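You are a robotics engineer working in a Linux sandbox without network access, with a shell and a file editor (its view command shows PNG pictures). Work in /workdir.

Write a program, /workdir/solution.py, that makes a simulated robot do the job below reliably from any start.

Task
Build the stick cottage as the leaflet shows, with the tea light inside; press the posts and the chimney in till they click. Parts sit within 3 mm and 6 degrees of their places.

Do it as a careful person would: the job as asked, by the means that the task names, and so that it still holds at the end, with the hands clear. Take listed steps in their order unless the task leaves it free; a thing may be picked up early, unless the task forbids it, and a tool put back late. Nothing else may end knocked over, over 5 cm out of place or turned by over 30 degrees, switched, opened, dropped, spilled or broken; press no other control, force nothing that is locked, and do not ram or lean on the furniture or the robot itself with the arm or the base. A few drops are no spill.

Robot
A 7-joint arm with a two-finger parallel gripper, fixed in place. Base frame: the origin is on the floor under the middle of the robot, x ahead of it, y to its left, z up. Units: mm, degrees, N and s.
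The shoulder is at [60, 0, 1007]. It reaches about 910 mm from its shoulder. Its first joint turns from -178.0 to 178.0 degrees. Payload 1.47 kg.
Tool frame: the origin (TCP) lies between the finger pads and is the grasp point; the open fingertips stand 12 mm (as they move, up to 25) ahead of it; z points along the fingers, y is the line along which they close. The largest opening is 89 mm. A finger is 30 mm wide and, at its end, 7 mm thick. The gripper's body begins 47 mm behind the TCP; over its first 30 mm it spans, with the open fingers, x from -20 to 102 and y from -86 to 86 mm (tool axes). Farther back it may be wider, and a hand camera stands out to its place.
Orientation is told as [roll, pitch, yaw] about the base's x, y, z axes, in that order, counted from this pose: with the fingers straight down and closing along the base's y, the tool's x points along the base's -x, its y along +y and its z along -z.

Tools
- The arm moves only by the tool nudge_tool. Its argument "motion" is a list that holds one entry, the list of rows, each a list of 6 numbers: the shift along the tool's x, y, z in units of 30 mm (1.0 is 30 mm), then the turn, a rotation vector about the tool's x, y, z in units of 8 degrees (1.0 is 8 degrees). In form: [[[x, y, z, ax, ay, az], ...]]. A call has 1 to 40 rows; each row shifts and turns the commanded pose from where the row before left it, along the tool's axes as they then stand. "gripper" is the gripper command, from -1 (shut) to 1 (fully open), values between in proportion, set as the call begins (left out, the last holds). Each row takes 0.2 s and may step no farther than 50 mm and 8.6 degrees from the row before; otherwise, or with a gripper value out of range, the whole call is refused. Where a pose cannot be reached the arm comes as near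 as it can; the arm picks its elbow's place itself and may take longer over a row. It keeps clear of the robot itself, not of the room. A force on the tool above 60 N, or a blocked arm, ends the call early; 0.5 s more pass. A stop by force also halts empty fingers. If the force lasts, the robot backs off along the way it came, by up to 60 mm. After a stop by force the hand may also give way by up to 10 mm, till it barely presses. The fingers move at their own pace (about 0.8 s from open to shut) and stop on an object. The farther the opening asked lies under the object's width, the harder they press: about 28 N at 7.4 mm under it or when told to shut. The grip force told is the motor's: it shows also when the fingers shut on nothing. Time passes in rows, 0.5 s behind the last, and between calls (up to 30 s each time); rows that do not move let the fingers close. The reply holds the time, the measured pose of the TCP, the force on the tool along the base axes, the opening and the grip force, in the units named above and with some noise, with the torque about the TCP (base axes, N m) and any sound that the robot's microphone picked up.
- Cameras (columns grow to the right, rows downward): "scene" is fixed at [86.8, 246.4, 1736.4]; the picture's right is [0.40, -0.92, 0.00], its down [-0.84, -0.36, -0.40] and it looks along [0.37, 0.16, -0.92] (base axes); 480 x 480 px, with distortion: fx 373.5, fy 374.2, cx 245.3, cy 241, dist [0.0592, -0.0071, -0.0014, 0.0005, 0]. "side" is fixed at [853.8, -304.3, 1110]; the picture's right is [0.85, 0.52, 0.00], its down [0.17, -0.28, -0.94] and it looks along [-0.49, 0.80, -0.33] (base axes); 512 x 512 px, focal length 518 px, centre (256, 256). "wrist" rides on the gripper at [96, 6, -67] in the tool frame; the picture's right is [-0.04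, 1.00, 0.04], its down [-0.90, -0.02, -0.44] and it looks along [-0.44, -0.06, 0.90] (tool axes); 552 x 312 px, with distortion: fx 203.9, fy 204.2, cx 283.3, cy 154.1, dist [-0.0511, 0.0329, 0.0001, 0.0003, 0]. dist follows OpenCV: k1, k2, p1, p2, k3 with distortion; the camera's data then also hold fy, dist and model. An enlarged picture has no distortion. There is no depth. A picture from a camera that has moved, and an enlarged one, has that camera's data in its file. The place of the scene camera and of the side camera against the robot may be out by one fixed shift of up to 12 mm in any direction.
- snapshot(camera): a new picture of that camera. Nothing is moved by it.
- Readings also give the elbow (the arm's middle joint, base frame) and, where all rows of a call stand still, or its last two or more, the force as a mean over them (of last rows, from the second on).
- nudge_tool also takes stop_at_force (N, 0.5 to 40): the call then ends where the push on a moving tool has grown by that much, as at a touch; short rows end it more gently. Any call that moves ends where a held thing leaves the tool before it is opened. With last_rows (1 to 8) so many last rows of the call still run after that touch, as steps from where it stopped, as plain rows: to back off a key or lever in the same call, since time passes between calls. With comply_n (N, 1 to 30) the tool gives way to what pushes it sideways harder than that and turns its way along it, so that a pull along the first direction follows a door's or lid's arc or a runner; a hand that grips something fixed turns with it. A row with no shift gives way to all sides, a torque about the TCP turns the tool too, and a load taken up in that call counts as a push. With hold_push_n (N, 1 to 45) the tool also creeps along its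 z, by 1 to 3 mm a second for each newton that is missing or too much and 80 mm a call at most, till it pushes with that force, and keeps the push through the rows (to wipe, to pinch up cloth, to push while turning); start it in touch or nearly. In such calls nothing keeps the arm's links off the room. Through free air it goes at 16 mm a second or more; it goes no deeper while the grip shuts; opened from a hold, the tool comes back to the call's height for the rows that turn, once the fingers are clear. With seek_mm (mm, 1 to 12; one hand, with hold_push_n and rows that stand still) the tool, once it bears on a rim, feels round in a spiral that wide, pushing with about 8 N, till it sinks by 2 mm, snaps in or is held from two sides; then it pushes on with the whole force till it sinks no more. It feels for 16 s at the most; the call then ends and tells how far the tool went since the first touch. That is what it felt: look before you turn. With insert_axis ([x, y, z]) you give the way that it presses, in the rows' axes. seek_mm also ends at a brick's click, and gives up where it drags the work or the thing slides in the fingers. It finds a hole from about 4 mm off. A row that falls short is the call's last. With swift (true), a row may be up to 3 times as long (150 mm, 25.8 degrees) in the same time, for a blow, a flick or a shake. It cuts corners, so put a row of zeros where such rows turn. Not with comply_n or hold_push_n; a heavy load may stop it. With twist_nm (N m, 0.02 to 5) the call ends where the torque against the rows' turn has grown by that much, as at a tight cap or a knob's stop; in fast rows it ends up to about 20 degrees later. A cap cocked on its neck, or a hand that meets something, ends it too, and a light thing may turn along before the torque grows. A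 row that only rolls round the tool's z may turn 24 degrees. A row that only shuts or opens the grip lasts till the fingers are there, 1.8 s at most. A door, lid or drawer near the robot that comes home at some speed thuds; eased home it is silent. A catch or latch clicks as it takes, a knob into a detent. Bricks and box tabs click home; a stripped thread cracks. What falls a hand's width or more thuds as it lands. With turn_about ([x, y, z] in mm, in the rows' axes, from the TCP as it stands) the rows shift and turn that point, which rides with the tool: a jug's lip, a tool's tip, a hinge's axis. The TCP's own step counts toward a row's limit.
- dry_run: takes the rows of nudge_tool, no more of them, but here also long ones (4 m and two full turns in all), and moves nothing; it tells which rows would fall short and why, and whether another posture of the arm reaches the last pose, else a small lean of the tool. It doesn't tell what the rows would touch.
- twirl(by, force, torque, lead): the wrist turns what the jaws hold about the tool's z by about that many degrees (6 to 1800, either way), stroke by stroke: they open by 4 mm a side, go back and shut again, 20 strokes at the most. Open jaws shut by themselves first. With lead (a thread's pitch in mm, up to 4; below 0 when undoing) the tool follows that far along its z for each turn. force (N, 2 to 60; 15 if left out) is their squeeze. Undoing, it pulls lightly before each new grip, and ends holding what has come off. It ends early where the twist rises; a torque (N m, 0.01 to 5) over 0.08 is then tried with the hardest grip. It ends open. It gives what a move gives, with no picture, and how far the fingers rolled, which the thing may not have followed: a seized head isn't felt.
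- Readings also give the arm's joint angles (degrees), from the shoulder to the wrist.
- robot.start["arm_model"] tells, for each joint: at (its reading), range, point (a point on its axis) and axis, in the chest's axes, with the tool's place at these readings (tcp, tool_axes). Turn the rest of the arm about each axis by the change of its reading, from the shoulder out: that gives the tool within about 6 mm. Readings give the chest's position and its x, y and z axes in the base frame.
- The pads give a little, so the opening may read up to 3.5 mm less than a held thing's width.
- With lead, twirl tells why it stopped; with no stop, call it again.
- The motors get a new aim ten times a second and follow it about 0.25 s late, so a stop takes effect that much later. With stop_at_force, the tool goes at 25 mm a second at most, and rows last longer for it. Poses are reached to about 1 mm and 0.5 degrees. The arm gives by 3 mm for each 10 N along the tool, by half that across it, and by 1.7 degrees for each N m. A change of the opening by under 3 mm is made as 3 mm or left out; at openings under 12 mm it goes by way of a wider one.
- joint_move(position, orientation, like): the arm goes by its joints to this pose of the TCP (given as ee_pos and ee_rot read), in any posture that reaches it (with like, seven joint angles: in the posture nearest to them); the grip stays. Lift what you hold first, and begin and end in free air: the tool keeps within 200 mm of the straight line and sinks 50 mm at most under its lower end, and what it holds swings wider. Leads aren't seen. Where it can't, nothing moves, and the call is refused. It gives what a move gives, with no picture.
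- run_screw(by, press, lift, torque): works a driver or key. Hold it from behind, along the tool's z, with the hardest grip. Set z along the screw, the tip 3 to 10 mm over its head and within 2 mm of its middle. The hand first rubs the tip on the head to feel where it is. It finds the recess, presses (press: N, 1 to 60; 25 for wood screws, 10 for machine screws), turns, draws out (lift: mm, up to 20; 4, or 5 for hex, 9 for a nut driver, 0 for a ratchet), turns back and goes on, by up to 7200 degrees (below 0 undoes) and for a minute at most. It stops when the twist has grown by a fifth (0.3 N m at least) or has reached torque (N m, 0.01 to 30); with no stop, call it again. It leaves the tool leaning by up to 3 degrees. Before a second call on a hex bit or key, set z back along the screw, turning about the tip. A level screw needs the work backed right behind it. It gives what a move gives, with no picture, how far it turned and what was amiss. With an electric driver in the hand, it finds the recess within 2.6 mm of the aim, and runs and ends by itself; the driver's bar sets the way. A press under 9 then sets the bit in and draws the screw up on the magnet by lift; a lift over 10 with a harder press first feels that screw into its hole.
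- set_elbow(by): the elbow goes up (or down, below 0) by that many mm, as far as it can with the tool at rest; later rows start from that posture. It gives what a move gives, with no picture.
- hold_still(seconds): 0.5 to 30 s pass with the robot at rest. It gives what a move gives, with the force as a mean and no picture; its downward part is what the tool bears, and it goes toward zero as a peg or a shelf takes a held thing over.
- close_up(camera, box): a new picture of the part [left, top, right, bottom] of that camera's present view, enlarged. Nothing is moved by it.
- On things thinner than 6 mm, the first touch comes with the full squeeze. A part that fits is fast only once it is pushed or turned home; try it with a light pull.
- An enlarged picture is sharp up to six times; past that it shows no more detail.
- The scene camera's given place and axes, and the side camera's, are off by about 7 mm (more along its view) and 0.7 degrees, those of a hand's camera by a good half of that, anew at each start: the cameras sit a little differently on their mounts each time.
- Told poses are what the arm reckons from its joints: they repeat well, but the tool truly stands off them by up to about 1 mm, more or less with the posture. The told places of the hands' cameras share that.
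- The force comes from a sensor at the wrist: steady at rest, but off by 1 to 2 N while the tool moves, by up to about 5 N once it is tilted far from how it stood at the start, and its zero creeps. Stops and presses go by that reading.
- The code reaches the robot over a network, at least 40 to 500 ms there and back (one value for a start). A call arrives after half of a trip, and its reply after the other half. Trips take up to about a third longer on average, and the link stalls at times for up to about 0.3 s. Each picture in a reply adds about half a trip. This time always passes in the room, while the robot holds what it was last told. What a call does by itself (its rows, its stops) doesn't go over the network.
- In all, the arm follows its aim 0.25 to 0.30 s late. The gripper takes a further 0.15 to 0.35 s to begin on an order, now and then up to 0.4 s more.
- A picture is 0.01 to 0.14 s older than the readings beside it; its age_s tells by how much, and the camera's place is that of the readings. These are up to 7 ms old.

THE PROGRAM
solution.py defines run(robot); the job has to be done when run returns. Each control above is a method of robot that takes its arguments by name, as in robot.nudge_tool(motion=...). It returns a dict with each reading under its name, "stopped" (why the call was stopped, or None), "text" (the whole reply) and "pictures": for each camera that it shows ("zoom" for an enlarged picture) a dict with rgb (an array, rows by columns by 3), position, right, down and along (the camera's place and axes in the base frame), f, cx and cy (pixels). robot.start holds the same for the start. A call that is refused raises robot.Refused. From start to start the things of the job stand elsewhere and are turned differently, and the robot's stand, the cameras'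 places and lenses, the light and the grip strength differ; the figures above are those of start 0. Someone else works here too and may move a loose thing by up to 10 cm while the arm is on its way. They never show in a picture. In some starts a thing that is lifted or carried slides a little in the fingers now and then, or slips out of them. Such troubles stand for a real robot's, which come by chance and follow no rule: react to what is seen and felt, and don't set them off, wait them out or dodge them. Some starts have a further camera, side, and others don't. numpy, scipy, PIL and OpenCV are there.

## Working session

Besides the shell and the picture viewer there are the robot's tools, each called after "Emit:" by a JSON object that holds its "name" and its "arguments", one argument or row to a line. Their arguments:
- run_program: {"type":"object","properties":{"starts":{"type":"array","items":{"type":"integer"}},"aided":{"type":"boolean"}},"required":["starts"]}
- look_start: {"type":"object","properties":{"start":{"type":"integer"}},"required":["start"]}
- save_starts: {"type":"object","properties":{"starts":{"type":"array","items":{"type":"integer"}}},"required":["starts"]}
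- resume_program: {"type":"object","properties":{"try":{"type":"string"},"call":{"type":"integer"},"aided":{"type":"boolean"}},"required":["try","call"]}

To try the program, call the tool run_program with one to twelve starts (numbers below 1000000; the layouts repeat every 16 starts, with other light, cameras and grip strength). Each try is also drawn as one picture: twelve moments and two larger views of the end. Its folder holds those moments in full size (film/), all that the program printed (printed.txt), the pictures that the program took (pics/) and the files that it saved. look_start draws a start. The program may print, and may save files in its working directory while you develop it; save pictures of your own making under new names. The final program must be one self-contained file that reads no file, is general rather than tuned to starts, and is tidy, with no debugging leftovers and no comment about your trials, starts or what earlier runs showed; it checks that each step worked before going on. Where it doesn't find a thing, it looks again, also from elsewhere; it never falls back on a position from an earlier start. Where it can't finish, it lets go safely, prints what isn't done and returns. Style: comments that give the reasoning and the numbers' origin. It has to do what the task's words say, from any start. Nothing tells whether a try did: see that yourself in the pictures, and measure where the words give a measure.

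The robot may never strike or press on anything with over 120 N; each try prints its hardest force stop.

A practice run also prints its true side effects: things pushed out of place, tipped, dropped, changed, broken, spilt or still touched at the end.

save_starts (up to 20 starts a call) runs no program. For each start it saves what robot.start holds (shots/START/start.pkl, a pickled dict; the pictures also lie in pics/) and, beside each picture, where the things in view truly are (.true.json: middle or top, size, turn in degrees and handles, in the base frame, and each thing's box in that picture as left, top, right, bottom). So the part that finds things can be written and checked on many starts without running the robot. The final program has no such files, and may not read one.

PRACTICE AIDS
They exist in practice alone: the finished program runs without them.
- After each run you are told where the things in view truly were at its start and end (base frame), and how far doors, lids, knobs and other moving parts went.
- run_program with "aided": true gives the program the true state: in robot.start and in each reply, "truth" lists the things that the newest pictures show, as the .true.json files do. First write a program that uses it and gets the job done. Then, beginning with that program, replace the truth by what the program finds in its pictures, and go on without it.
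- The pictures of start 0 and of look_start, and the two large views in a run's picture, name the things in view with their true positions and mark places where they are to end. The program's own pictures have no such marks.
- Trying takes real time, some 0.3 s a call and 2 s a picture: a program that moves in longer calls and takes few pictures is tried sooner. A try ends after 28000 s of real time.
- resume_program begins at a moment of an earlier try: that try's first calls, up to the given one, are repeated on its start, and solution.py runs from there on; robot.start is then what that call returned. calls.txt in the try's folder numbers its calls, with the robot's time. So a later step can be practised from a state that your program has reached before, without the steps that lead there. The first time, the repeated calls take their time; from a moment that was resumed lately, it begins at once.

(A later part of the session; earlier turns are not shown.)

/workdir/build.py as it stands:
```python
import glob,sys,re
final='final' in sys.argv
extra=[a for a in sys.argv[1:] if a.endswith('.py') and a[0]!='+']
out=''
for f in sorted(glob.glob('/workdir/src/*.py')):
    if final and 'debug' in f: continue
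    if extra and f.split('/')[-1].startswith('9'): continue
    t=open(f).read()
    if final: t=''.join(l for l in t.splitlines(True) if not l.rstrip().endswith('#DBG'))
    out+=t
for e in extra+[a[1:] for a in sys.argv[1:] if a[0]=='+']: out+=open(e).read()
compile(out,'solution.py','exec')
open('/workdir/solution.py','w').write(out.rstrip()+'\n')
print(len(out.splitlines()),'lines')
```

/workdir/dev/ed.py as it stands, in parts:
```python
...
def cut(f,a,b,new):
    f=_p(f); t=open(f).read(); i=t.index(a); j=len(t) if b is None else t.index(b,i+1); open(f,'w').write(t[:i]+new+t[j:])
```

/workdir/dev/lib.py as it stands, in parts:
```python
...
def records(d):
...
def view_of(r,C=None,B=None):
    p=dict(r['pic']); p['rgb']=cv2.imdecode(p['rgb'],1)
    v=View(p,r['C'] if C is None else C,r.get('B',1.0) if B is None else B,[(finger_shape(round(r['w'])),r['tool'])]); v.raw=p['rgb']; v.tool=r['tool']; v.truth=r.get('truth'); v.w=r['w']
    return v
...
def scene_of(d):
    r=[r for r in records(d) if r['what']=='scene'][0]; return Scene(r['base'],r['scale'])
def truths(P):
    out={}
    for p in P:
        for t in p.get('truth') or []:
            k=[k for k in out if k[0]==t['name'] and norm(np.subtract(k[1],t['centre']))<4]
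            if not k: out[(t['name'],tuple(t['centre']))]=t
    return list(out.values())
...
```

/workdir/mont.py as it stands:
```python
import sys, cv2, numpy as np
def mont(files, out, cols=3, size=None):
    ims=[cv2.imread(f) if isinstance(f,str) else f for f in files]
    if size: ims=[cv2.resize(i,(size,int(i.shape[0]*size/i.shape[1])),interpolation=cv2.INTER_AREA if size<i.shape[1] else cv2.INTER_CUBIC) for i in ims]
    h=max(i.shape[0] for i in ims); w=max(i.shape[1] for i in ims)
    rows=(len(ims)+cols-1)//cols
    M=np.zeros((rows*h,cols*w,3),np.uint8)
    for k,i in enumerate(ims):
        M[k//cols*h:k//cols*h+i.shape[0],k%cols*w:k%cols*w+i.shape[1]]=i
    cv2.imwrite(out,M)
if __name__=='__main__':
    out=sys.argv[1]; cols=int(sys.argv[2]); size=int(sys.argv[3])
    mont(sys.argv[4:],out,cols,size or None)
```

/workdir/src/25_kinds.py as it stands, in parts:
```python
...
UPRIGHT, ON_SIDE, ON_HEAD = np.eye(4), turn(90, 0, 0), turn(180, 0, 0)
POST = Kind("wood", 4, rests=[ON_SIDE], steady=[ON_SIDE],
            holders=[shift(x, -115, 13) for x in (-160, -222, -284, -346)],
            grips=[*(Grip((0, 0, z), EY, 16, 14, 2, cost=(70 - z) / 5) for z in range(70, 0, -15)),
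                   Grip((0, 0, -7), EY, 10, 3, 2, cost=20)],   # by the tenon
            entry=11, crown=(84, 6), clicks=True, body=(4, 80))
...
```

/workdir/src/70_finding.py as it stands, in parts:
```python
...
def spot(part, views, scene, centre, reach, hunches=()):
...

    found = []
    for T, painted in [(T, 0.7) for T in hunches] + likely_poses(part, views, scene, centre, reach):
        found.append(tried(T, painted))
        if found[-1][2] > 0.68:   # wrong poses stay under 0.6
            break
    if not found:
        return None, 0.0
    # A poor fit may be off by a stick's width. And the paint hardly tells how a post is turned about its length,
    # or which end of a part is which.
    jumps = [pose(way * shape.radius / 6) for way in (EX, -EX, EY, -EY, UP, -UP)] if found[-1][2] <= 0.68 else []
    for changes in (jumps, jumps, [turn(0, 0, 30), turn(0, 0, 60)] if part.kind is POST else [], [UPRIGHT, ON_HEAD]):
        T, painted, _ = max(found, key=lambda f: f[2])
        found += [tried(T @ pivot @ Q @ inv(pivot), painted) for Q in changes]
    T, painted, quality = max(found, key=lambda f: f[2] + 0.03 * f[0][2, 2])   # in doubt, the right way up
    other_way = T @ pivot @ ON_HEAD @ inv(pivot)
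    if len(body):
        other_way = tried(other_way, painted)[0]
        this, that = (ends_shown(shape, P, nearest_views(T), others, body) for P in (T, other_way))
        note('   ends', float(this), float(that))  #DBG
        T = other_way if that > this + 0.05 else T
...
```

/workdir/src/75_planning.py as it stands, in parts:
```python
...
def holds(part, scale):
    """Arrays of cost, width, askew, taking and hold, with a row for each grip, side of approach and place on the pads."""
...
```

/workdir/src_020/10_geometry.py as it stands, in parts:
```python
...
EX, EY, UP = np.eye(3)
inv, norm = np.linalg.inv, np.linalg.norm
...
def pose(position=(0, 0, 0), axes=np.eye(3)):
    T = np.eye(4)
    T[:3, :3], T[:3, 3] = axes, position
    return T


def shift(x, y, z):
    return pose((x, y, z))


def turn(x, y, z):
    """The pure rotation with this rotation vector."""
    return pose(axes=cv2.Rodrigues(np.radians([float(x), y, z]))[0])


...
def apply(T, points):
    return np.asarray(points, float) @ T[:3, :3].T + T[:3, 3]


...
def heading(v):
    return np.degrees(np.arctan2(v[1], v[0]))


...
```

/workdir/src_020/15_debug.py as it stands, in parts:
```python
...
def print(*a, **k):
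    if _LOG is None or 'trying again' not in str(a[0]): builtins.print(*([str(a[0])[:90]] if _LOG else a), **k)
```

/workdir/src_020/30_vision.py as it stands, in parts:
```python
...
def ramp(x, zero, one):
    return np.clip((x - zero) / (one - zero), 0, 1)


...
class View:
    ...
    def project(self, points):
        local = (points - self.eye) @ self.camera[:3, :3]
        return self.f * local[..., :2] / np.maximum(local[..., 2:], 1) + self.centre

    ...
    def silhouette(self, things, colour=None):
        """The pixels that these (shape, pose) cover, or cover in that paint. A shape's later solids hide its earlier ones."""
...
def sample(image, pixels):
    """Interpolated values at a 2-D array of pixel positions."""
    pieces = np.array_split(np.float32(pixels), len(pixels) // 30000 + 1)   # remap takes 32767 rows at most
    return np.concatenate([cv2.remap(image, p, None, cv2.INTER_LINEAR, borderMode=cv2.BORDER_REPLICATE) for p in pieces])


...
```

```bash
cd /workdir && cat src/80_builder.py src/90_run.py dev/drop.py
```

```text
# ----------------------------------------------------------------------------
# Building: find a part, take it, set it in, see that it sits.
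# ----------------------------------------------------------------------------

HOVER = 55   # from this far back the fingertips clear a post's pin, and the camera sees a whole panel


class Builder:
    def __init__(self, arm, scene):
        self.arm, self.scene, self.pilot = arm, scene, Pilot(arm, scene)
        self.used = {}        # for each step that is done, its part
        self.shunned = []     # tool poses that led nowhere in the present step
        self.grasped = None   # how the held part lay in the tool frame when the fingers closed

    # Seeing ------------------------------------------------------------------

    def on_kit(self, x, y):
        return apply(self.scene.kit, np.array([x, y, 30]) * self.scene.scale)

    def survey(self):
        """Find all parts before touching any, so that the hand knows what to keep clear of."""
        scene = self.scene
        views = [view for at in ((-300, -10), (0, -70), (320, -20)) for view in self.pilot.look_round(self.on_kit(*at), 330)]
        for part in scene.parts:
            part.pose, quality = spot(part, views, scene, scene.kit[:3, 3], 620, scene.free_holders(part))
            note('spotted', part.name, float(quality))  #DBG
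            if quality < SURE:
                part.lose()
        for part in scene.parts:
            if part.pose is None:
                self.search(part)

    def search(self, part, hunches=()):
        """Look for a part from all sides: first where it was last seen, then all over the kit."""
        places = [self.on_kit(x, y) for x in (-380, -190, 0, 190, 380) for y in (-110, 70)]
        if part.last_seen is not None:
            last = np.r_[apply(part.last_seen, part.shape.middle)[:2], places[0][2]]
            places = [last] + sorted(places, key=lambda place: norm(place - last))
        views = []
        for place in places:
            views = views[-32:] + self.pilot.look_round(place, max(280, 180 + 2 * part.shape.radius))
            T, quality = spot(part, views, self.scene, place, 260, hunches)
            note('searched', part.name, float(quality), T is not None and apply(T, part.shape.middle))  #DBG
            if quality >= SURE:
                part.pose = T
                return
        raise Hopeless(f"the {part.name} is nowhere to be seen")

    def confirm(self, part, views, slack=(2, 2, 0.7, 1, 1, 4)):
        """Add a picture from where the hand is and refine the part's pose by all of them."""
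        others = self.scene.things(part)
        views.append(self.arm.look(part.corners))
        T, share = fit(part.shape, part.pose, views, others, slack)
        note('confirm', offset(part.pose, T), share)  #DBG
        if any(belied(view, part.shape, T, others) for view in views):
            part.lose()
            raise Mishap(f"the {part.name} isn't where it was")
        part.pose = self.scene.grounded(part, T)

    def check_hold(self):
        """See how the part lies in the fingers now: it may have tipped, slid or turned between the pads."""
        arm, part = self.arm, self.arm.held
        others, expected = self.scene.things(part), arm.tool @ self.grasped
        view = arm.look(apply(expected, part.shape.hull), 14)
        keep('hold', name=part.name, H=self.grasped, poses=[p.pose for p in self.scene.parts], index=self.scene.parts.index(part))  #DBG
        in_hand = see_hold(view, part, arm.tool, self.grasped, others)
        note('SLID' if gap(self.grasped, in_hand)[0] > 2 else 'hold', offset(self.grasped, in_hand))  #DBG
        if belied(view, part.shape, arm.tool @ in_hand, others):
            raise Mishap(f"the {part.name} doesn't show in the fingers")
        arm.in_hand = in_hand

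    def check_host(self, host):
        """See the baseboard or roof from the posture in which the part will go in. That takes out the arm's own
        error there, and whatever the kit has crept under the presses."""
        arm = self.arm
        others = self.scene.things(host, arm.held) + [(arm.held.shape, arm.tool @ arm.in_hand)]
        T, share = fit(host.shape, host.pose, [arm.look(host.corners)], others, (1.5, 1.5, 0.05, 0.02, 0.02, 0.15), (3, 2, 1, 0.6))
        note('host', offset(host.pose, T), share)  #DBG
        if share > 0.4:
            host.pose = T

    # Handling ----------------------------------------------------------------

    def approach(self, goal, start, opening=None):
        """Go to the start of a straight way to the goal; a goal that the arm can't get to is not planned again."""
        try:
            self.pilot.go(start, opening, onward=line_to(start, goal))
        except Mishap as mishap:
            if "left the tool" not in str(mishap):
                self.shunned.append(goal)
            raise

    def take(self, part, plan):
        arm, views = self.arm, []
        pick = part.pose @ plan.taking
        self.approach(pick, backed_off(pick, HOVER), plan.approach)
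        self.confirm(part, views)
        pick = part.pose @ plan.taking
        # Better that the fingertips brush the floor than that they pass over a thin part; the arm gives.
        pick = raised(pick, -np.clip(2 - self.scene.floor_room(pick, plan.width), 0, 1.5))
        arm.move(backed_off(pick, 40), rest=0)
        if arm.move(pick, step=5, touch=5) and gap(arm.tool, pick)[0] > 4:
            self.shunned.append(pick)
            part.lose()
            raise Mishap(f"the hand met something on its way to the {part.name}")
        try:
            self.confirm(part, views)   # someone may have moved it meanwhile
        except Mishap:   # or a finger has only nudged it: then a new picture finds it close by
            part.pose = part.last_seen
            self.confirm(part, [], (2, 2, 2, 4, 4, 4))
        # Closing centres the part and turns it to the pads; in their plane it stays as it was seen.
        miss = offset(np.eye(4), inv(part.pose @ plan.taking) @ arm.tool) * (1, 0, 1, 0, 1, 0)
        with suppress(Mishap):   # whatever goes wrong here shows in the opening
            arm.set_opening(0)
        # A part taken askew may turn all the way only once it is off the ground.
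        if not max(1, plan.width - 4.5) < arm.opening < plan.width + 4 + 0.3 * gap(plan.taking, plan.hold)[1]:
            self.shunned.append(pick)
            part.lose()
            arm.set_opening(plan.approach)
            raise Mishap(f"the fingers didn't close on the {part.name}")
        self.grasped = inv(plan.hold @ nudged(np.eye(4), miss))
        arm.held, arm.in_hand, part.fallen = part, self.grasped, False
        if arm.move(raised(arm.aim, max(30, part.kind.entry + 4)), step=5, touch=15):
            self.shunned.append(pick)
            self.let_go(plan.approach)
            raise Mishap(f"the {part.name} doesn't come free")
        arm.clicked = False

    def lower(self, tool, entry):
        """Go down to this pose, easing over chamfers and through tight grooves. Gives how far short the tool ends."""
        arm, foot = self.arm, self.arm.in_hand[:3, 3]

        def short():
            return apply(arm.tool, foot) - apply(tool, foot)

        for _ in range(12):
            inside = short()[2] < entry - 10   # grooves rub with up to 4 N
            if not arm.move(shift(*short()[:2], -2) @ tool, step=4 if inside else 2.5, touch=7 if inside else 3):
                break
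            if short()[2] < 2.5 or arm.push(6, arm.tool[2, 3] - 3) or short()[2] < 2.5:
                break
        note('lowered', short())  #DBG
        return short()[2]

    def put(self, plan, host, seat, press=False):
        """Set the held part into a seat on the host, and let go."""
        arm, part = self.arm, self.arm.held
        entry = part.kind.entry * self.scene.scale

        def tool(height):
            return raised(host.pose @ seat @ plan.spin @ inv(arm.in_hand), height)

        self.approach(tool(plan.short), tool(entry + 22))
        # If it doesn't go in where it is seen to belong, try round about: most of all along the pads.
        for along, across in ((0, 0), (0, 0), (1.6, 0), (-1.6, 0), (0, 1), (0, -1), (3.5, 0), (-3.5, 0)):
            self.check_hold()
            if arm.move(tool(entry + 8), step=5, touch=5) and gap(arm.tool, tool(entry + 8))[0] > 2:
                raise Mishap(f"the {part.name} meets something before it should")
            self.check_host(host)
            aside = pose(unit(np.cross(arm.tool[:3, 1], UP)) * along + arm.tool[:3, 1] * across)
            arm.poise(aside @ tool(entry + 3))
            short = self.lower(tool(plan.short), entry - plan.short)
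            if short < np.clip(entry - plan.short - 3, 2.5, 9):   # it is past the rim, if perhaps lower in the fingers than seen
                if press and not plan.short:   # any farther, and the part is only sliding in the fingers
                    arm.push(30, arm.tool[2, 3] - max(2.5, short))
                return self.let_go(plan.release, host.pose @ seat @ plan.spin)
            # A part that jams well inside rights itself once it is let go; pulling at it would lift the baseboard.
            if short + plan.short < entry - 20 or arm.move(raised(arm.aim, entry + 22 - short - plan.short), step=5, touch=5):
                return self.let_go(plan.release)
        self.shunned.append(tool(plan.short))
        raise Mishap(f"the {part.name} doesn't go in")

    def let_go(self, opening, expected=None):
        """Open the fingers, draw back and see how the part has settled."""
        arm, part, views = self.arm, self.arm.held, []
        part.pose = arm.tool @ arm.in_hand if expected is None else expected
        arm.held = arm.in_hand = None
        arm.set_opening(opening)
        views.append(arm.look(part.corners))
        arm.move(backed_off(arm.aim, HOVER), step=12)
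        self.confirm(part, views, (1, 1, 3, 2, 2, 3))

    def press_home(self, part):
        """Press a part that stands proud in its seat from above, with the fingertips."""
        arm, scene = self.arm, self.scene
        height, opening = part.kind.crown
        top, points = apply(part.pose, (0, 0, height * scene.scale)), scene.obstacles(part)
        options = []
        for side in range(0, 360, 90) if part.kind.folds > 2 else (90, 270):   # across a thin part, not along it
            T = pose(top + fingertip(opening) * UP, hand_facing(heading(part.pose[:3, 0]) + side))
            if room(points, T, opening) > 2 and (q := arm.posture(arm.eased(T, None))) is not None:
                options.append((strain(q) + np.abs(q - arm.joints).max() / 60, side, T))
        if not options:
            return False
        T = min(options)[2]
        self.approach(T, raised(T, 25))
        arm.set_opening(opening)
        arm.poise(raised(T, 12))
        if arm.move(raised(T, -part.kind.entry), step=2.5, touch=3 if part.kind.clicks else 8) and part.kind.clicks:
            arm.clicked = arm.push(50, arm.tool[2, 3] - 6) or arm.clicked   # no push fit takes over 42 N
        part.pose = raised(part.pose, arm.tool[2, 3] - T[2, 3])
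        arm.move(raised(arm.aim, HOVER), step=12)
        self.confirm(part, [], (1, 1, 3, 2, 2, 3))
        return True

    def shove(self, part, planner):
        """Push a part that lies too hemmed in to be taken into the open, with the shut fingertips."""
        arm = self.arm
        if (found := planner.shove()) is None:
            raise Hopeless(f"there is no way to get at the {part.name} as it lies")
        T, by = found
        note('DRAG', part.name, by, float(slant(T)))  #DBG
        self.shunned.append(T)
        self.approach(T, raised(T, 30), 0)
        part.lose()
        arm.move(raised(T, -6), step=3, touch=3)
        arm.move(pose(by + 0.5 * UP) @ arm.tool, step=5, touch=6)
        arm.move(pose(HOVER * UP - 5 * unit(by)) @ arm.tool, step=12)

    def bring(self, part, host, seat):
        """Move the part to its seat, or, where no single hold will do, to where it can be taken anew."""
        scene, goal = self.scene, host.pose @ seat
        planner = Planner(self.arm, scene, part, self.shunned)
        may_drop = part.kind.entry - 6   # it is guided once it is 6 mm in
        keep('plan', index=scene.parts.index(part), poses=[p.pose for p in scene.parts], seated=[p.seated for p in scene.parts], goal=goal, base=scene.base.pose, n=getattr(self.arm.robot, 'n', 0), shunned=self.shunned)  #DBG
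        plan, direct = planner.plan(part.pose, goal, may_drop), True
        cost = plan.cost if plan else np.inf
        if cost > EASY and (detour := planner.detour(part.pose, goal, may_drop, cost)) is not None:
            host, seat, plan, direct = scene.holders, inv(scene.holders.pose) @ detour[0], detour[1], False
        if plan is None:
            return self.shove(part, planner)
        note('PLAN', part.name, direct, plan.cost, 'slant', float(slant(part.pose @ plan.taking)), float(slant(host.pose @ seat @ plan.spin @ plan.hold)), 'askew', gap(plan.taking, plan.hold)[1], 'short', plan.short, 'w', plan.width)  #DBG
        for T in (part.pose @ plan.taking, host.pose @ seat @ plan.spin @ plan.hold):
            if not self.arm.can_assume(T):
                self.shunned.append(T)
                raise NoWay("the arm would meet the robot's body")
        self.take(part, plan)
        return self.put(plan, host, seat, press=direct and part.kind.clicks)

    def recover(self):
        """After a mishap: get the fingers empty without dropping anything, and the hand clear."""
        arm, part = self.arm, self.arm.held
        if part is not None:
            arm.follow([arm.aim], rest=3)   # on nothing, the fingers will have shut by now
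            if arm.opening > 1:
                return self.lay_down()
            part.pose, part.fallen = arm.tool @ arm.in_hand, True
            arm.held = arm.in_hand = None
            part.lose()
        if self.scene.floor_room(arm.tool, arm.opening) < 130:
            arm.move(backed_off(arm.aim, HOVER), step=12)

    def lay_down(self):
        """Put the held part down gently: at a waystation if this hold allows one, else as it hangs, on a free spot."""
        arm, part = self.arm, self.arm.held
        planner = Planner(arm, self.scene, part)
        options = []
        for station, spin in itertools.product(planner.waystations(), part.kind.spins):
            T = station @ spin @ inv(arm.in_hand)
            if (slant(T) < 80 and (berth := planner.berth(T, arm.opening, 5))
                    and (q := planner.posture(T, inv(arm.in_hand), 20)) is not None):
                options.append((slant_cost(T) + berth[0] + strain(q), len(options), T, berth[1]))
        hanging = apply(arm.tool @ arm.in_hand, part.shape.hull)
        options = [option[2:] for option in sorted(options)[:4]]
        options += [(pose(at - (*hanging.mean(0)[:2], hanging[:, 2].min())) @ arm.tool, arm.opening + 12)
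                    for at in planner.free_spots()]
        for T, opening in options:
            with suppress(NoWay):
                self.approach(T, raised(T, 50))
                arm.poise(raised(T, 45))   # it may hang lower than is known
                arm.move(raised(T, -15), step=3, touch=3)
                return self.let_go(opening)
        arm.move(raised(arm.aim, self.scene.levels[0] - hanging[:, 2].min()), step=5, touch=4)
        return self.let_go(arm.opening + 12)

    # Steps -------------------------------------------------------------------

    def proud(self, part, goal):
        """How far the part stands up out of its seat; infinite if it isn't in it. The task allows 3 mm and
        6 degrees, of which a little is left for the measurement."""
        miss = part.middle - apply(goal, part.shape.middle)
        turned = angle(part.pose[:3, 2], goal[:3, 2])
        if part.kind.folds != ROUND:
            turned = min(gap(part.pose, goal @ spin)[1] for spin in part.kind.spins)
        note('sits', miss, float(turned)) if norm(miss[:2]) < 20 else None  #DBG
        return miss[2] if norm(miss[:2]) < 2.7 and turned < 5 and miss[2] < part.kind.entry - 3 else np.inf

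    def carry_out(self, step):
        """Work at a step until its part is seen to sit. Gives the number of mishaps on the way."""
        arm, scene, self.shunned = self.arm, self.scene, []
        host = next(p for p in (scene.base, *scene.parts) if p.name == step.host)
        seat = pose(np.array(step.place) * scene.scale) @ turn(0, 0, step.yaw)
        part = min((p for p in scene.parts if p.name == step.part and not p.seated),
                   key=lambda p: 0 if p.pose is None else gap(p.pose, host.pose @ seat)[0])
        note('STEP', step.part); self.dev_part = part  #DBG
        arm.clicked = pressed = troubled = False
        mishaps = 0
        for _ in range(24):
            try:
                if troubled:
                    self.recover()
                if part.pose is None:
                    self.search(part, [host.pose @ seat, part.last_seen])
                troubled = False
                # A part that happens to fall into its seat is taken out and set in like any other.
                proud = np.inf if part.fallen else self.proud(part, host.pose @ seat)
                if proud < 2 and (arm.clicked or not part.kind.clicks):
                    part.seated, self.used[step] = True, part
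                    return mishaps
                pressed = proud < np.inf and not pressed   # where pressing hasn't helped, it is taken out again
                if not (pressed and self.press_home(part)):
                    self.bring(part, host, seat)
            except Mishap as mishap:
                print(f"{step}: {mishap}; trying again")
                troubled, mishaps = True, mishaps + 1
                note('MISHAP', mishap)  #DBG
        raise Hopeless(f"the {part.name} won't go into its place")

    def inspect(self):
        """Look whether the parts that sit loosely are still in their places: steeply down between the walls or,
        once the roof is on, under its eaves. The step of one that is gone in two views has to be done again."""
        scene, parts = self.scene, list(self.used.values())
        corners = np.vstack([part.corners for part in parts])
        front, elevation = heading(-scene.base.pose[:3, 1]), 42 if any(part.kind is ROOF for part in parts) else 74
        views = [self.arm.look(corners) for aside in (-35, 35)
                 if self.pilot.view_from(scene.base.middle + 50 * UP, front + aside, elevation, 330)]
        for step, part in list(self.used.items()):
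            others = scene.things(part)
            T = fit(part.shape, part.pose, views, others, (1, 1, 0.3, 0.3, 0.3, 0.5), (2, 1, 0.6))[0]   # the kit creeps
            note('inspect', part.name, offset(part.pose, T))  #DBG
            if not part.kind.clicks and sum(belied(view, part.shape, T, others) for view in views) == 2:
                print(f"{step}: the {part.name} has left its place; doing it again")
                note('MISHAP left its place:', part.name)  #DBG
                part.seated = False
                part.lose()
                del self.used[step]

    def to_do(self):
        return [step for step in STEPS if step not in self.used]

    def build(self):
        """Take the steps in order. What stands is looked over after a mishap, and at the end."""
        self.survey()
        for _ in range(len(STEPS) + 5):
            if self.carry_out(self.to_do()[0]) or not self.to_do():
                self.inspect()
            if not self.to_do():
                return
        raise Hopeless("parts keep leaving their places")


# ----------------------------------------------------------------------------
# The job.
# ----------------------------------------------------------------------------


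@dataclass(frozen=True)
class Step:
    number: int   # on the leaflet
    part: str
    place: tuple  # of the part's origin on its host
    yaw: float = 0.0
    host: str = "baseboard"

    def __str__(self):
        return f"step {self.number} ({self.part})"


# The leaflet's first step, the baseboard, lies ready.
STEPS = [*(Step(2, "post", (*at, 0)) for at in SOCKETS),
         Step(3, "tea light", (*RECESS, -8)),
         Step(4, "plain wall", (0, 88, 0)),
         *(Step(5, "window panel", (x, 28, 0), yaw=90) for x in (60, -60)),
         Step(6, "door panel", (0, -32, 0)),
         Step(7, "roof", (*RECESS, 83.5)),
         Step(8, "chimney", (0, 0, 70.5), host="roof"),
         *(Step(9, "fence", (*at, -12)) for at in SLOTS)]


def run(robot):
    robot = Counted(robot)  #DBG
    arm, builder = Arm(robot), None
    try:
        builder = Builder(arm, calibrate(arm, find_baseboard(arm)))
        keep('scene', base=builder.scene.base.pose, scale=builder.scene.scale, start={k: v for k, v in robot.start.items() if k != 'pictures'}, lens=dict(arm.lens))  #DBG
        builder.build()
        arm.enlarge()  #DBG
        print("The cottage is built.")
    except (Mishap, Hopeless, robot.Refused) as trouble:
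        note(traceback.format_exc())  #DBG
        if builder is not None:
            with suppress(Mishap, robot.Refused):
                builder.recover()
        print(f"Stopped: {trouble}. Not done: {', '.join(map(str, builder.to_do() if builder else STEPS))}.")
    except Exception: note(traceback.format_exc())  #DBG

_WHICH = {'plain wall': 1, 'window panel': 1, 'door panel': 1, 'roof': 1, 'chimney': 1, 'tea light': 1, 'fence': 1, 'post': 2}
_DRAG = {'fence': 1}
_try, _carry = Pilot.try_to_go, Builder.carry_out
def _try_to_go(self, goal, opening=None, onward=()):
    arm = self.arm
    if arm.held is not None and _WHICH[arm.held.name] > 0:
        arm.raise_elbow()
        for up, way in self.routes(goal, arm.opening):
            way = up + way
            if arm.can_follow(way + list(onward)):
                _WHICH[arm.held.name] -= 1
                k = int(np.random.default_rng(int(abs(goal[0, 3]) * 100)).integers(1, max(2, len(way) - 2)))
                arm.follow(way[:k], rest=0)
                with suppress(Mishap): arm.follow(way[k:k + 4] or way[-1:], opening=arm.opening + 10)
                with suppress(Mishap): arm.set_opening(0)
                raise Mishap('DROPPED')
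    return _try(self, goal, opening, onward)
def _carry_out(self, step):
    try: return _carry(self, step)
    except Hopeless as e:
        note('Hopeless', e)
        if step.part in ('post', 'roof'): raise
        self.recover()
        self.dev_part.seated = True; STEPS.remove(step)
Pilot.try_to_go, Builder.carry_out = _try_to_go, _carry_out
_bring = Builder.bring
def _bring2(self, part, host, seat):
    if _DRAG.get(part.name) and abs(part.pose[2, 2]) < 0.7:
        _DRAG[part.name] = 0
        return self.shove(part, Planner(self.arm, self.scene, part, self.shunned))
    return _bring(self, part, host, seat)
Builder.bring = _bring2
```

```bash
cd /workdir && python3 build.py && export OMP_NUM_THREADS=1 OPENBLAS_NUM_THREADS=1 && cat dev/lib.py dev/refind.py dev/det.py dev/leaf.py dev/ed.py
```

```text
2156 lines
import glob,pickle,sys,os,time
sys.path.insert(0,'/workdir')
from mont import mont
for _f in sorted(glob.glob('/workdir/src/[1-8]*.py')): exec(compile(open(_f).read(),_f,'exec'))
np.set_printoptions(suppress=True,linewidth=200,precision=2)
def draw(view,things,others=(),k=2,im=None,all_edges=False,col=(255,0,0)):
    if im is None: im=cv2.resize(np.clip(view.rgb(),0,255).astype(np.uint8)[...,::-1],None,fx=k,fy=k,interpolation=cv2.INTER_CUBIC)
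    for i,(sh,T) in enumerate(things):
        o=outline(view,sh,T,list(others)+things[:i]+things[i+1:],spacing=3)
        for p in view.project(apply(T,o.points)):
            q=(p+.5)*k-.5; cv2.circle(im,(int(round(q[0])),int(round(q[1]))),1 if k>1 else 0,col,-1)
    return im
def records(d):
    out=[]
    with open(d+'/log.pkl','rb') as f:
        while True:
            try: out.append(pickle.load(f))
            except EOFError: break
    if int(d.split('/')[-1][:3])<=17:
        O=[0,1,2,3,4,5,11,12,6,7,8,9,10]
        for r in out:
            for k in ('poses','seated'):
                if k in r: r[k]=[r[k][i] for i in O]
            if 'index' in r: r['index']=O.index(r['index'])
    return out
def view_of(r,C=None,B=None):
    p=dict(r['pic']); p['rgb']=cv2.imdecode(p['rgb'],1)
    v=View(p,r['C'] if C is None else C,r.get('B',1.0) if B is None else B,[(finger_shape(round(r['w'])),r['tool'])]); v.raw=p['rgb']; v.tool=r['tool']; v.truth=r.get('truth'); v.w=r['w']
    return v
def rundir(n,s): return '/workdir/runs/%03d_start%d'%(n,s)
def pics(d): return [r for r in records(d) if r['what']=='pic']
def scene_of(d):
    r=[r for r in records(d) if r['what']=='scene'][0]; return Scene(r['base'],r['scale'])
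def truths(P):
    out={}
    for p in P:
        for t in p.get('truth') or []:
            k=[k for k in out if k[0]==t['name'] and norm(np.subtract(k[1],t['centre']))<4]
            if not k: out[(t['name'],tuple(t['centre']))]=t
    return list(out.values())
TN={'roof':'stick roof','plain wall':'plain wall panel','window panel':'window panel','door panel':'door panel','chimney':'chimney','tea light':'battery tea light','post':'grooved post','fence':'picket fence'}
def versus(part,T,TT):
    c=apply(T,part.shape.middle); t=min([t for t in TT if t['name']==TN[part.name]],key=lambda t:norm(c-t['centre']))
    per=360/part.kind.folds
    return c-t['centre'],(heading(T[:3,0])-t['yaw']+per/2)%per-per/2,angle(T[:3,2],UP),t['tilt']
def set_truth(sc,TT):
    used=[]
    for part in sc.parts:
        t=[t for t in TT if t['name']==TN[part.name] and t not in used][0]; used.append(t); part.pose=pose(t['centre'])@turn(0,0,t['yaw'])@pose(-part.shape.middle)
class Fake:
    class Refused(Exception): pass
    def __init__(s,d):
        r=[r for r in records(d) if r['what']=='scene'][0]; s.start=dict(r['start'],pictures={'wrist':r['lens']})
def state(d,k=-1):
    R=records(d); r=[r for r in R if r['what']=='plan'][k]; sc=scene_of(d); sc.base.pose=r['base']
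    for p,T,s in zip(sc.parts,r['poses'],r['seated']): p.pose=T; p.seated=s
    return Arm(Fake(d)),sc,sc.parts[r['index']],r['goal']
def holds_of(d):
    R=records(d); P=[r for r in R if r['what']=='pic']
    return [(r,P[r['at']-1]) for r in R if r['what']=='hold']
# refind.py [-v] run:start[:max] ... replay the first look of each search
import sys,re; sys.path.insert(0,'/workdir/dev')
import lib
from lib import *
lib.VERBOSE='-v' in sys.argv
IM=[]
def searches(d):
    n=0; prev=False; k=0
    for l in open(d+'/log.txt'):
        m=re.match(r' +pic (\d+)',l)
        if m: n=int(m.group(1)); k+=1
        if l.startswith(('MISHAP','spotted')): first=n+1; prev=False
        m=re.match(r'searched ([a-z ]+) (-?[\d.]+)',l)
        if m:
            if not prev: yield m.group(1),float(m.group(2)),max(first,n-15),n
            prev=float(m.group(2))<.58; first=n+1
for a in [a for a in sys.argv[1:] if a[0]!='-']:
    n,s,*only=map(int,a.split(':')); d=rundir(n,s); R=records(d); P=[r for r in R if r['what']=='pic']; out=[]
    for name,q0,i,j in list(searches(d))[:12]:
        if only and j not in only: continue
        S=[r for r in R if r['what'] in('plan','hold') and r['at']<=i]
        if not S or j<i: continue
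        if '-m' in sys.argv: j+=32
        r=S[-1]; sc=scene_of(d); sc.base.pose=[r for r in S if 'base' in r][-1]['base']
        for p,T in zip(sc.parts,r['poses']): p.pose=T
        part=sc.parts[r['index']]; part.lose(); V=[view_of(p) for p in P[i:j+1]]
        A=sum(np.eye(3)-np.outer(v.tool[:3,:3]@[-.44,-.06,.9],v.tool[:3,:3]@[-.44,-.06,.9]) for v in V); c=np.linalg.lstsq(A,sum((np.eye(3)-np.outer(v.tool[:3,:3]@[-.44,-.06,.9],v.tool[:3,:3]@[-.44,-.06,.9]))@v.eye for v in V),rcond=None)[0]
        if part.kind.colour in ('pink','teal'):
            k=[x for x in R if x['what']=='scene'][0]['at']; part.blotches=mottling(part,[x for x in R if x['what']=='plan'][0]['poses'][r['index']],[view_of(p) for p in P[k:k+32]])
        elif '-p' in sys.argv: continue
        if '-s' in sys.argv:
            tt=min([t for t in truths(P[i:j+1]) if t['name']==TN[name]],key=lambda t:-min(norm(t['centre']-p.middle) for p in sc.parts if p.pose is not None)); x=np.array(tt['centre']); print(i,j,part.name,apply(inv(sc.kit),c),apply(inv(sc.kit),x),tt['tilt'])
            for v in sorted([v for v in V if v.holds(v.project(x),10)],key=lambda v:v.grain(x))[:3]:
                cue=paint_cue(v,part,sc); IM.append(np.hstack([v.raw[...,::-1],np.dstack([cue[...,1]//3,cue[...,0],cue[...,0]])])[::2,::2])
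        t0=time.time(); T,q=spot(part,V,sc,c,260); TT=truths(P[i:j+1]); o='%s@%d %.2f>%.2f'%(name[:2],j,q0,q)
        if T is not None and any(t['name']==TN[name] for t in TT):
            e,y,tl,tt=versus(part,T,TT)
            if (norm(e)>4 and name!='roof') or abs(tl-tt)>5: o+=' BAD(%.0f t%.0f/%d)'%(norm(e),tl,tt)
        else: o+=' unseen'
        if 'BAD' in o or q<.62 or abs(q-q0)>.06 or only: out.append(o)
        else: out.append('.')
    print(a,' '.join(out),flush=True)
if IM: mont([np.ascontiguousarray(i) for i in IM],'/workdir/v/show.png',3)
import sys; sys.path.insert(0,'/workdir/dev')
import lib,resource
from lib import *
lib.VERBOSE='-v' in sys.argv
for a in [a for a in sys.argv[1:] if a[0]!='-']:
    n,s=map(int,a.split(':')); d=rundir(n,s); R=records(d); P=[r for r in R if r['what']=='pic']; sc=scene_of(d); k=[r for r in R if r['what']=='scene'][0]['at']
    V=[view_of(p) for p in P[k:k+48]]; TT=truths(P[:k+48]); del R,P
    for v in V: v.raw=None
    t0=time.time(); out=[]
    for part in sc.parts:
        T,q=spot(part,V,sc,sc.kit[:3,3],620,[] if "-n" in sys.argv else sc.free_holders(part))
        if T is None: out.append(part.name+' NONE'); continue
        part.pose=T; e,y,tl,tt=versus(part,T,TT)
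        bad=norm(e)>3 or (abs(y)>8 and part.kind.folds<9 and part.name!='roof') or abs(tl-tt)>5
        out.append('%s %.2f%s'%(part.name[:2],q,' BAD(%.1f y%.0f t%.0f/%d)'%(norm(e),y,tl,tt) if bad else ''))
    os.makedirs('/workdir/st',exist_ok=True); pickle.dump([p.pose for p in sc.parts],open('/workdir/st/%d_%d.pkl'%(n,s),'wb'))
    print(a,'%.0fs %dMB'%(time.time()-t0,resource.getrusage(0).ru_maxrss/1024),'|'.join(out),flush=True)
import sys; sys.path.insert(0,'/workdir/dev')
from lib import *
IM=[]
for d in sorted(glob.glob('/workdir/runs/02[01]_*'))[:18]:
    try: R=records(d)
    except Exception: continue
    P=[r for r in R if r['what']=='pic']; sc=scene_of(d); k=[r for r in R if r['what']=='scene'][0]['at']
    x,y=np.meshgrid(np.arange(-280,280.),np.arange(320,140,-1.)); G=apply(sc.kit,np.dstack([x,y,0*x-9*sc.scale]))
    v=view_of(P[0],P[k]['C'],P[k]['B']); im=np.ascontiguousarray(np.uint8(np.clip(v.rgb(v.project(G)),0,255))[...,::-1]); cv2.putText(im,d[-3:],(3,175),0,.5,(0,0,255),1); cv2.line(im,(0,135),(30,135),(0,0,255)); IM.append(cv2.resize(im,None,fx=.7,fy=.7,interpolation=cv2.INTER_AREA))
    t=[t for t in truths(P[:k+30]) if t['name']=='leaflet']
    if t: t=t[0]; print(d[-3:],apply(inv(sc.kit),t['centre']).round(),t['size'],round((t['yaw']-heading(sc.kit[:3,0])+90)%180-90),t['tilt'])
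mont(IM,'/workdir/v/show.png',3)
def _p(f): return '/workdir/'+(f if f.endswith('.py') else 'src/%s.py'%f)
def sub(f,a,b,c=1):
    f=_p(f); t=open(f).read(); assert a in t,(f,a); open(f,'w').write(t.replace(a,b,c))
def cut(f,a,b,new):
    f=_p(f); t=open(f).read(); i=t.index(a); j=len(t) if b is None else t.index(b,i+1); open(f,'w').write(t[:i]+new+t[j:])
```

```bash
cd /workdir && export OMP_NUM_THREADS=1 OPENBLAS_NUM_THREADS=1 && (timeout 560 python3 dev/refind.py 21:324 21:320 19:303 21:325 > /tmp/a.txt 2>&1 & timeout 560 python3 dev/det.py 20:304 20:305 20:306 20:307 20:308 20:309 21:322 > /tmp/b.txt 2>&1; wait; cat /tmp/a.txt /tmp/b.txt)
```

```text
21:324 . po@96 0.76>0.90 . po@179 0.41>0.43 BAD(30 t90/90)
21:320 po@78 0.48>0.56 BAD(10 t80/96) . .
19:303 po@78 0.87>0.74 BAD(20 t90/90) . . . . te@194 0.69>0.76 . . wi@257 0.76>0.83 . wi@291 0.80>0.90 wi@307 0.79>0.90
21:325 . .
20:304 37s 219MB ro 0.84|pl 0.77|wi 0.74|wi 0.83|do 0.85|ch 0.84|fe 0.72|fe 0.79|te 0.68|po 0.77|po 0.73|po 0.87|po 0.73
20:305 33s 256MB ro 0.74|pl 0.75|wi 0.74|wi 0.69|do 0.85|ch 0.82|fe 0.75|fe 0.76|te 0.84|po 0.77|po 0.75|po 0.77|po 0.78
20:306 38s 263MB ro 0.80|pl 0.73|wi 0.70|wi 0.71|do 0.74|ch 0.83|fe 0.74|fe 0.68|te 0.64|po 0.76|po 0.72|po 0.76|po 0.81
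20:307 34s 265MB ro 0.84|pl 0.68|wi 0.69|wi 0.71|do 0.76|ch 0.80|fe 0.76|fe 0.70|te 0.76|po 0.78|po 0.77|po 0.78|po 0.87
20:308 35s 269MB ro 0.83|pl 0.74|wi 0.69|wi 0.71|do 0.80|ch 0.85|fe 0.69|fe 0.72|te 0.77|po 0.77|po 0.77|po 0.72|po 0.85
20:309 33s 274MB ro 0.85|pl 0.75|wi 0.78|wi 0.73|do 0.74|ch 0.82|fe 0.75|fe 0.79|te 0.81|po 0.76|po 0.79|po 0.79|po 0.83
21:322 36s 299MB ro 0.81|pl 0.72|wi 0.77|wi 0.75|do 0.76|ch 0.82|fe 0.72|fe 0.70|te 0.69|po 0.77|po 0.73|po 0.79|po 0.80
```

```bash
cd /workdir && export OMP_NUM_THREADS=1 OPENBLAS_NUM_THREADS=1 && python3 dev/refind.py -v -s 19:303:78 2>&1 | tail -30
```

```text
63 78 post [-74.05  97.76   4.17] [-121.55  105.44    7.33] 90
   cand post [-110.  127.    7.] 90 0.8093515561730141 0.6340361326394575
   cand post [-111.  125.    7.] 90 0.8093515561730141 0.6535647558079546
   cand post [-109.  125.   11.] 90 0.8093515561730141 0.2958309454557731
   cand post [-112.  123.    7.] 90 0.8093515561730141 0.669933385674582
   cand post [-110.  127.    7.] 90 0.8093515561730141 0.6324321109863384
   cand post [-113.  122.    7.] 90 0.8093515561730141 0.6819422098430419
   ends 0.23670991212585474 0.2757833330837296
19:303:78 po@78 0.87>0.74 BAD(20 t90/90)
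```

View /workdir/v/show.png

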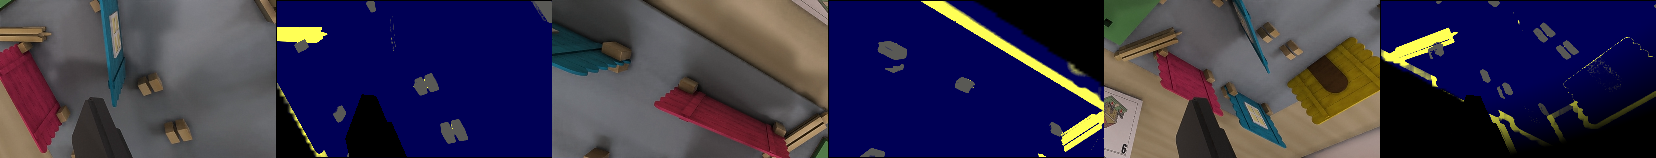

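```bash
cd /workdir && grep -n "cand post" runs/019_start303/log.txt | sed -n '20,50p'; grep -n "searched post" runs/019_start303/log.txt; diff src_020/70_finding.py src/70_finding.py
```

```text
172:   cand post [-150. -108.   51.] 1 0.70 0.15
173:   cand post [-324. -108.   51.] 1 0.70 0.14
174:   cand post [-126. -119.   49.] 0 0.85 0.90
175:   cand post [-127. -120.   49.] 0 0.85 0.89
176:   cand post [-127. -120.   49.] 0 0.85 0.90
177:   cand post [-127. -120.   49.] 0 0.85 0.89
178:   cand post [-127. -120.   44.] 180 0.85 0.78
222:   cand post [-56. 101.  53.] 0 0.70 0.03
223:   cand post [-57. 102.  85.] 2 0.70 0.03
224:   cand post [-122.  105.    7.] 90 0.81 0.91
225:   cand post [-122.  106.    7.] 90 0.81 0.92
226:   cand post [-122.  106.    7.] 90 0.81 0.92
227:   cand post [-122.  106.    7.] 90 0.81 0.92
228:   cand post [-119.  110.    7.] 90 0.81 0.81
259:   cand post [-56. 101.  53.] 2 0.70 0.04
260:   cand post [-122.  106.    8.] 90 0.70 0.11
261:   cand post [-118.   71.    7.] 90 0.89 0.86
262:   cand post [-117.   72.    8.] 90 0.89 0.85
263:   cand post [-117.   72.    8.] 90 0.89 0.34
264:   cand post [-117.   72.    8.] 90 0.89 0.85
265:   cand post [-115.   76.    8.] 90 0.89 0.76
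305:   cand post [-56. 101.  53.] 3 0.70 0.04
306:   cand post [-132.  -43.  147.] 43 0.70 0.06
307:   cand post [-199.   63.    7.] 90 0.91 0.89
308:   cand post [-200.   62.    8.] 90 0.91 0.90
309:   cand post [-200.   62.    8.] 90 0.91 0.89
310:   cand post [-200.   62.    8.] 90 0.91 0.89
311:   cand post [-196.   65.    8.] 91 0.91 0.74
342:   cand post [-56. 101.  53.] 2 0.70 0.02
343:   cand post [-200.   62.    8.] 88 0.70 0.01
344:   cand post [-260.   57.    7.] 90 0.91 0.89
229:searched post 0.87 [595.01 463.2  750.4 ]
266:searched post 0.87 [571.27 439.18 750.53]
312:searched post 0.91 [512.61 497.57 750.47]
349:searched post 0.90 [471.   541.15 750.3 ]
155a156,166
> def ends_shown(shape, T, views, others, body):
>     """The share of the outline beyond that span of z that has an edge in the views."""
>     shown = []
>     for view in views:
>         line = outline(view, shape, T, others, spacing=3)
>         if len(line.points) > 5:
>             quality = find_edges(view, line, T, max(2.5, 0.6 / view.grain(apply(T, shape.middle))))[1]
>             shown.extend(np.minimum(2 * quality, 1)[(line.points[:, 2] < body[0]) | (line.points[:, 2] > body[1])])
>     return sum(shown) / (len(shown) + 10)
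> 
> 
158c169,174
<     about_middle = shift(0, 0, painted_points(part.shape, part.kind.colour)[:, 2].mean())
---
>     shape, others, body = part.shape, scene.things(part), np.array(part.kind.body) * scene.scale
>     pivot = shift(0, 0, np.mean(body if len(body) else painted_points(shape, part.kind.colour)[:, 2]))
> 
>     def nearest_views(T):
>         middle = apply(T, shape.middle)
>         return sorted((v for v in views if v.holds(v.project(middle), -20)), key=lambda v: v.grain(middle))[:7]
161,166c177,180
<         middle = apply(T, part.shape.middle)
<         near = sorted((v for v in views if v.holds(v.project(middle), -20)), key=lambda v: v.grain(middle))[:7]
<         reaches = (9, 6, 4, 2, 1) if part.shape.radius > 60 else (4, 3, 2, 1)
<         T, share = fit(part.shape, T, near, scene.things(part), (4, 4, 4, 8, 8, 15), reaches)
<         note('   cand', part.name, apply(inv(scene.kit), middle).round(), round(angle(T[:3, 2], UP)), painted, share)  #DBG
<         corners = apply(T, part.shape.hull)
---
>         reaches = (9, 6, 4, 2, 1) if shape.radius > 60 else (4, 3, 2, 1)
>         T, share = fit(shape, T, nearest_views(T), others, (4, 4, 4, 8, 8, 15), reaches)
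>         note('   cand', part.name, apply(inv(scene.kit) @ T, shape.middle).round(), round(angle(T[:3, 2], UP)), painted, share)  #DBG
>         corners = apply(T, shape.hull)
179c193
<     jumps = [pose(way * part.shape.radius / 6) for way in (EX, -EX, EY, -EY, UP, -UP)] if found[-1][2] <= 0.68 else []
---
>     jumps = [pose(way * shape.radius / 6) for way in (EX, -EX, EY, -EY, UP, -UP)] if found[-1][2] <= 0.68 else []
182,183c196,203
<         found += [tried(T @ about_middle @ Q @ inv(about_middle), painted) for Q in changes]
<     T, _, quality = max(found, key=lambda f: f[2] + 0.03 * f[0][2, 2])   # in doubt, the right way up
---
>         found += [tried(T @ pivot @ Q @ inv(pivot), painted) for Q in changes]
>     T, painted, quality = max(found, key=lambda f: f[2] + 0.03 * f[0][2, 2])   # in doubt, the right way up
>     other_way = T @ pivot @ ON_HEAD @ inv(pivot)
>     if len(body):
>         other_way = tried(other_way, painted)[0]
>         this, that = (ends_shown(shape, P, nearest_views(T), others, body) for P in (T, other_way))
>         note('   ends', float(this), float(that))  #DBG
>         T = other_way if that > this + 0.05 else T
185,186c205
<         if upended(part, T, views):
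<             T = T @ about_middle @ ON_HEAD @ inv(about_middle)
---
>         T = other_way if upended(part, T, views) else T
```

```bash
cd /workdir && export OMP_NUM_THREADS=1 OPENBLAS_NUM_THREADS=1 && python3 - <<'E'
import sys; sys.path.insert(0,'dev')
from ed import *
cut('70_finding',"    # A poor fit may be off by a stick's width.","        T, painted, _ = max(found","""    # A poor fit may be off by a stick's width. And the paint hardly tells how a post is shifted along or turned
    # about its length, or which end of a part is which.
    rounds = [[pose(way * shape.radius / 6) for way in (EX, -EX, EY, -EY, UP, -UP)]] * 2 if found[-1][2] <= 0.68 else []
    if part.kind is POST:
        rounds += [[shift(0, 0, z) for z in (-24, -16, -8, 8, 16, 24)], [turn(0, 0, 30), turn(0, 0, 60)]]
    for changes in rounds + [[UPRIGHT, ON_HEAD]]:
""")
E
python3 dev/refind.py -v 19:303:78 21:324:96 21:320:78 2>&1 | grep -v "cand" | tail -30
```

```text
   ends 0.8474047491002996 0.4826619012536189
19:303:78 po@78 0.87>0.86
   ends 0.8671385665806299 0.5591548964395474
21:324:96 po@96 0.76>0.90
   ends 0.3935399191721618 0.32855545103330747
21:320:78 po@78 0.48>0.59 BAD(8 t82/96)
```

```bash
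cd /workdir && export OMP_NUM_THREADS=1 OPENBLAS_NUM_THREADS=1 && sed -n 184,212p src/70_finding.py && python3 dev/refind.py -s 21:320:78 | tail -3
```

```text
    found = []
    for T, painted in [(T, 0.7) for T in hunches] + likely_poses(part, views, scene, centre, reach):
        found.append(tried(T, painted))
        if found[-1][2] > 0.68:   # wrong poses stay under 0.6
            break
    if not found:
        return None, 0.0
    # A poor fit may be off by a stick's width. And the paint hardly tells how a post is shifted along or turned
    # about its length, or which end of a part is which.
    rounds = [[pose(way * shape.radius / 6) for way in (EX, -EX, EY, -EY, UP, -UP)]] * 2 if found[-1][2] <= 0.68 else []
    if part.kind is POST:
        rounds += [[shift(0, 0, z) for z in (-24, -16, -8, 8, 16, 24)], [turn(0, 0, 30), turn(0, 0, 60)]]
    for changes in rounds + [[UPRIGHT, ON_HEAD]]:
        T, painted, _ = max(found, key=lambda f: f[2])
        found += [tried(T @ pivot @ Q @ inv(pivot), painted) for Q in changes]
    T, painted, quality = max(found, key=lambda f: f[2] + 0.03 * f[0][2, 2])   # in doubt, the right way up
    other_way = T @ pivot @ ON_HEAD @ inv(pivot)
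    if len(body):
        other_way = tried(other_way, painted)[0]
        this, that = (ends_shown(shape, P, nearest_views(T), others, body) for P in (T, other_way))
        note('   ends', float(this), float(that))  #DBG
        T = other_way if that > this + 0.05 else T
    if part.kind.colour in ("pink", "teal"):
        T = other_way if upended(part, T, views) else T
        if part.blotches is None and quality >= SURE:
            part.blotches = mottling(part, T, views)
    return scene.grounded(part, T), quality


63 78 post [-55.93  81.77 -26.76] [-51.8  163.58   4.42] 96
21:320:78 po@78 0.48>0.59 BAD(8 t82/96)
```

View /workdir/v/show.png

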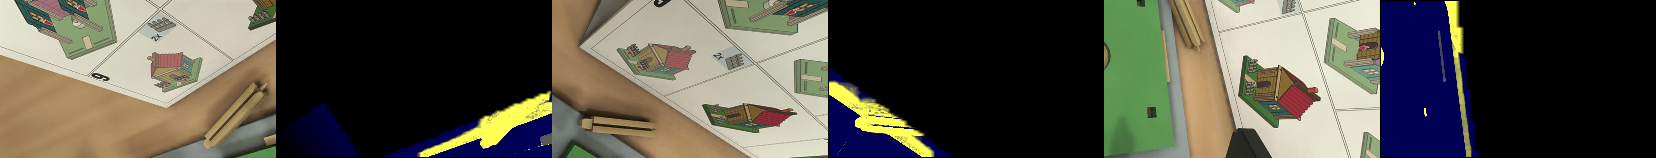

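```bash
cd /workdir && export OMP_NUM_THREADS=1 OPENBLAS_NUM_THREADS=1 && cat > dev/leaf.py <<'E'
import sys; sys.path.insert(0,'/workdir/dev')
from lib import *
IM=[]
for d in (sorted(glob.glob('/workdir/runs/02[01]_*'))+sorted(glob.glob('/workdir/runs/01[79]_*')))[int(sys.argv[1]):int(sys.argv[2])]:
    try: R=records(d)
    except Exception: continue
    P=[r for r in R if r['what']=='pic']; sc=scene_of(d); k=[r for r in R if r['what']=='scene'][0]['at']
    V=[view_of(p) for p in P[k:k+48]]
    x,y=np.meshgrid(np.arange(-280,280.,2),np.arange(140,320,1.)); G=apply(sc.kit,np.dstack([x,y,0*x-9*sc.scale]))
    S=np.zeros(x.shape)[4:]; N=S.copy(); C=np.zeros(x.shape+(3,))[4:]
    for v in V:
        px=v.project(G); ok=v.holds(px,1)&(norm(G-v.eye,axis=2)<650)&(sample(np.uint8(v.silhouette(v.hand)),px)==0); ok=ok[4:]&ok[:-4]
        rgb=v.rgb(px); st=norm(rgb[4:]-rgb[:-4],axis=2)/(rgb[2:-2].max(2)+30)
        S+=ok*ramp(st,.03,.1); N+=ok; C+=ok[...,None]*rgb[2:-2]
    E=S/(N+.5); im=np.hstack([np.uint8(C/np.maximum(N,1)[...,None])[::-1,:,::-1],np.uint8(np.dstack([N*25,E*255,E*255]).clip(0,255))[::-1]]); im=np.ascontiguousarray(im); cv2.putText(im,d[-3:],(3,170),0,.5,(0,0,255),1); IM.append(im)
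    t=[t for t in truths(P[:k+48]) if t['name']=='leaflet']
    if t: t=t[0]; print(d[-3:],apply(inv(sc.kit),t['centre']).round(),t['size'],round((t['yaw']-heading(sc.kit[:3,0])+90)%180-90),t['tilt'])
mont(IM,'/workdir/v/show.png',3)
E
python3 dev/leaf.py 0 18
```

```text
304 [ 60. 314. 121.] [410.0, 188.0, 259.0] 6 0
305 [-100.  312.  121.] [409.0, 188.0, 259.0] 0 0
306 [ 42. 329. 128.] [432.0, 198.0, 273.0] 1 0
307 [-37. 324. 116.] [393.0, 180.0, 248.0] 12 0
308 [-78. 295. 127.] [429.0, 197.0, 271.0] 3 0
309 [-22. 320. 122.] [415.0, 190.0, 262.0] -5 0
310 [-10. 287. 125.] [421.0, 193.0, 266.0] 1 0
311 [-25. 317. 133.] [447.0, 205.0, 282.0] -1 0
312 [ 39. 295. 115.] [393.0, 180.0, 248.0] 0 0
313 [ -4. 320. 123.] [416.0, 191.0, 263.0] 2 0
315 [-46. 314. 118.] [399.0, 183.0, 252.0] -4 0
320 [ 60. 314. 120.] [410.0, 188.0, 259.0] 6 0
321 [-101.  312.  121.] [409.0, 188.0, 259.0] 0 0
322 [ 43. 330. 128.] [432.0, 198.0, 273.0] 1 0
323 [-37. 324. 116.] [393.0, 180.0, 248.0] 12 0
324 [-76. 296. 128.] [429.0, 197.0, 271.0] 3 0
325 [-21. 320. 122.] [415.0, 190.0, 262.0] -5 0
200 [ 40. 295. 115.] [393.0, 180.0, 248.0] 0 0
```

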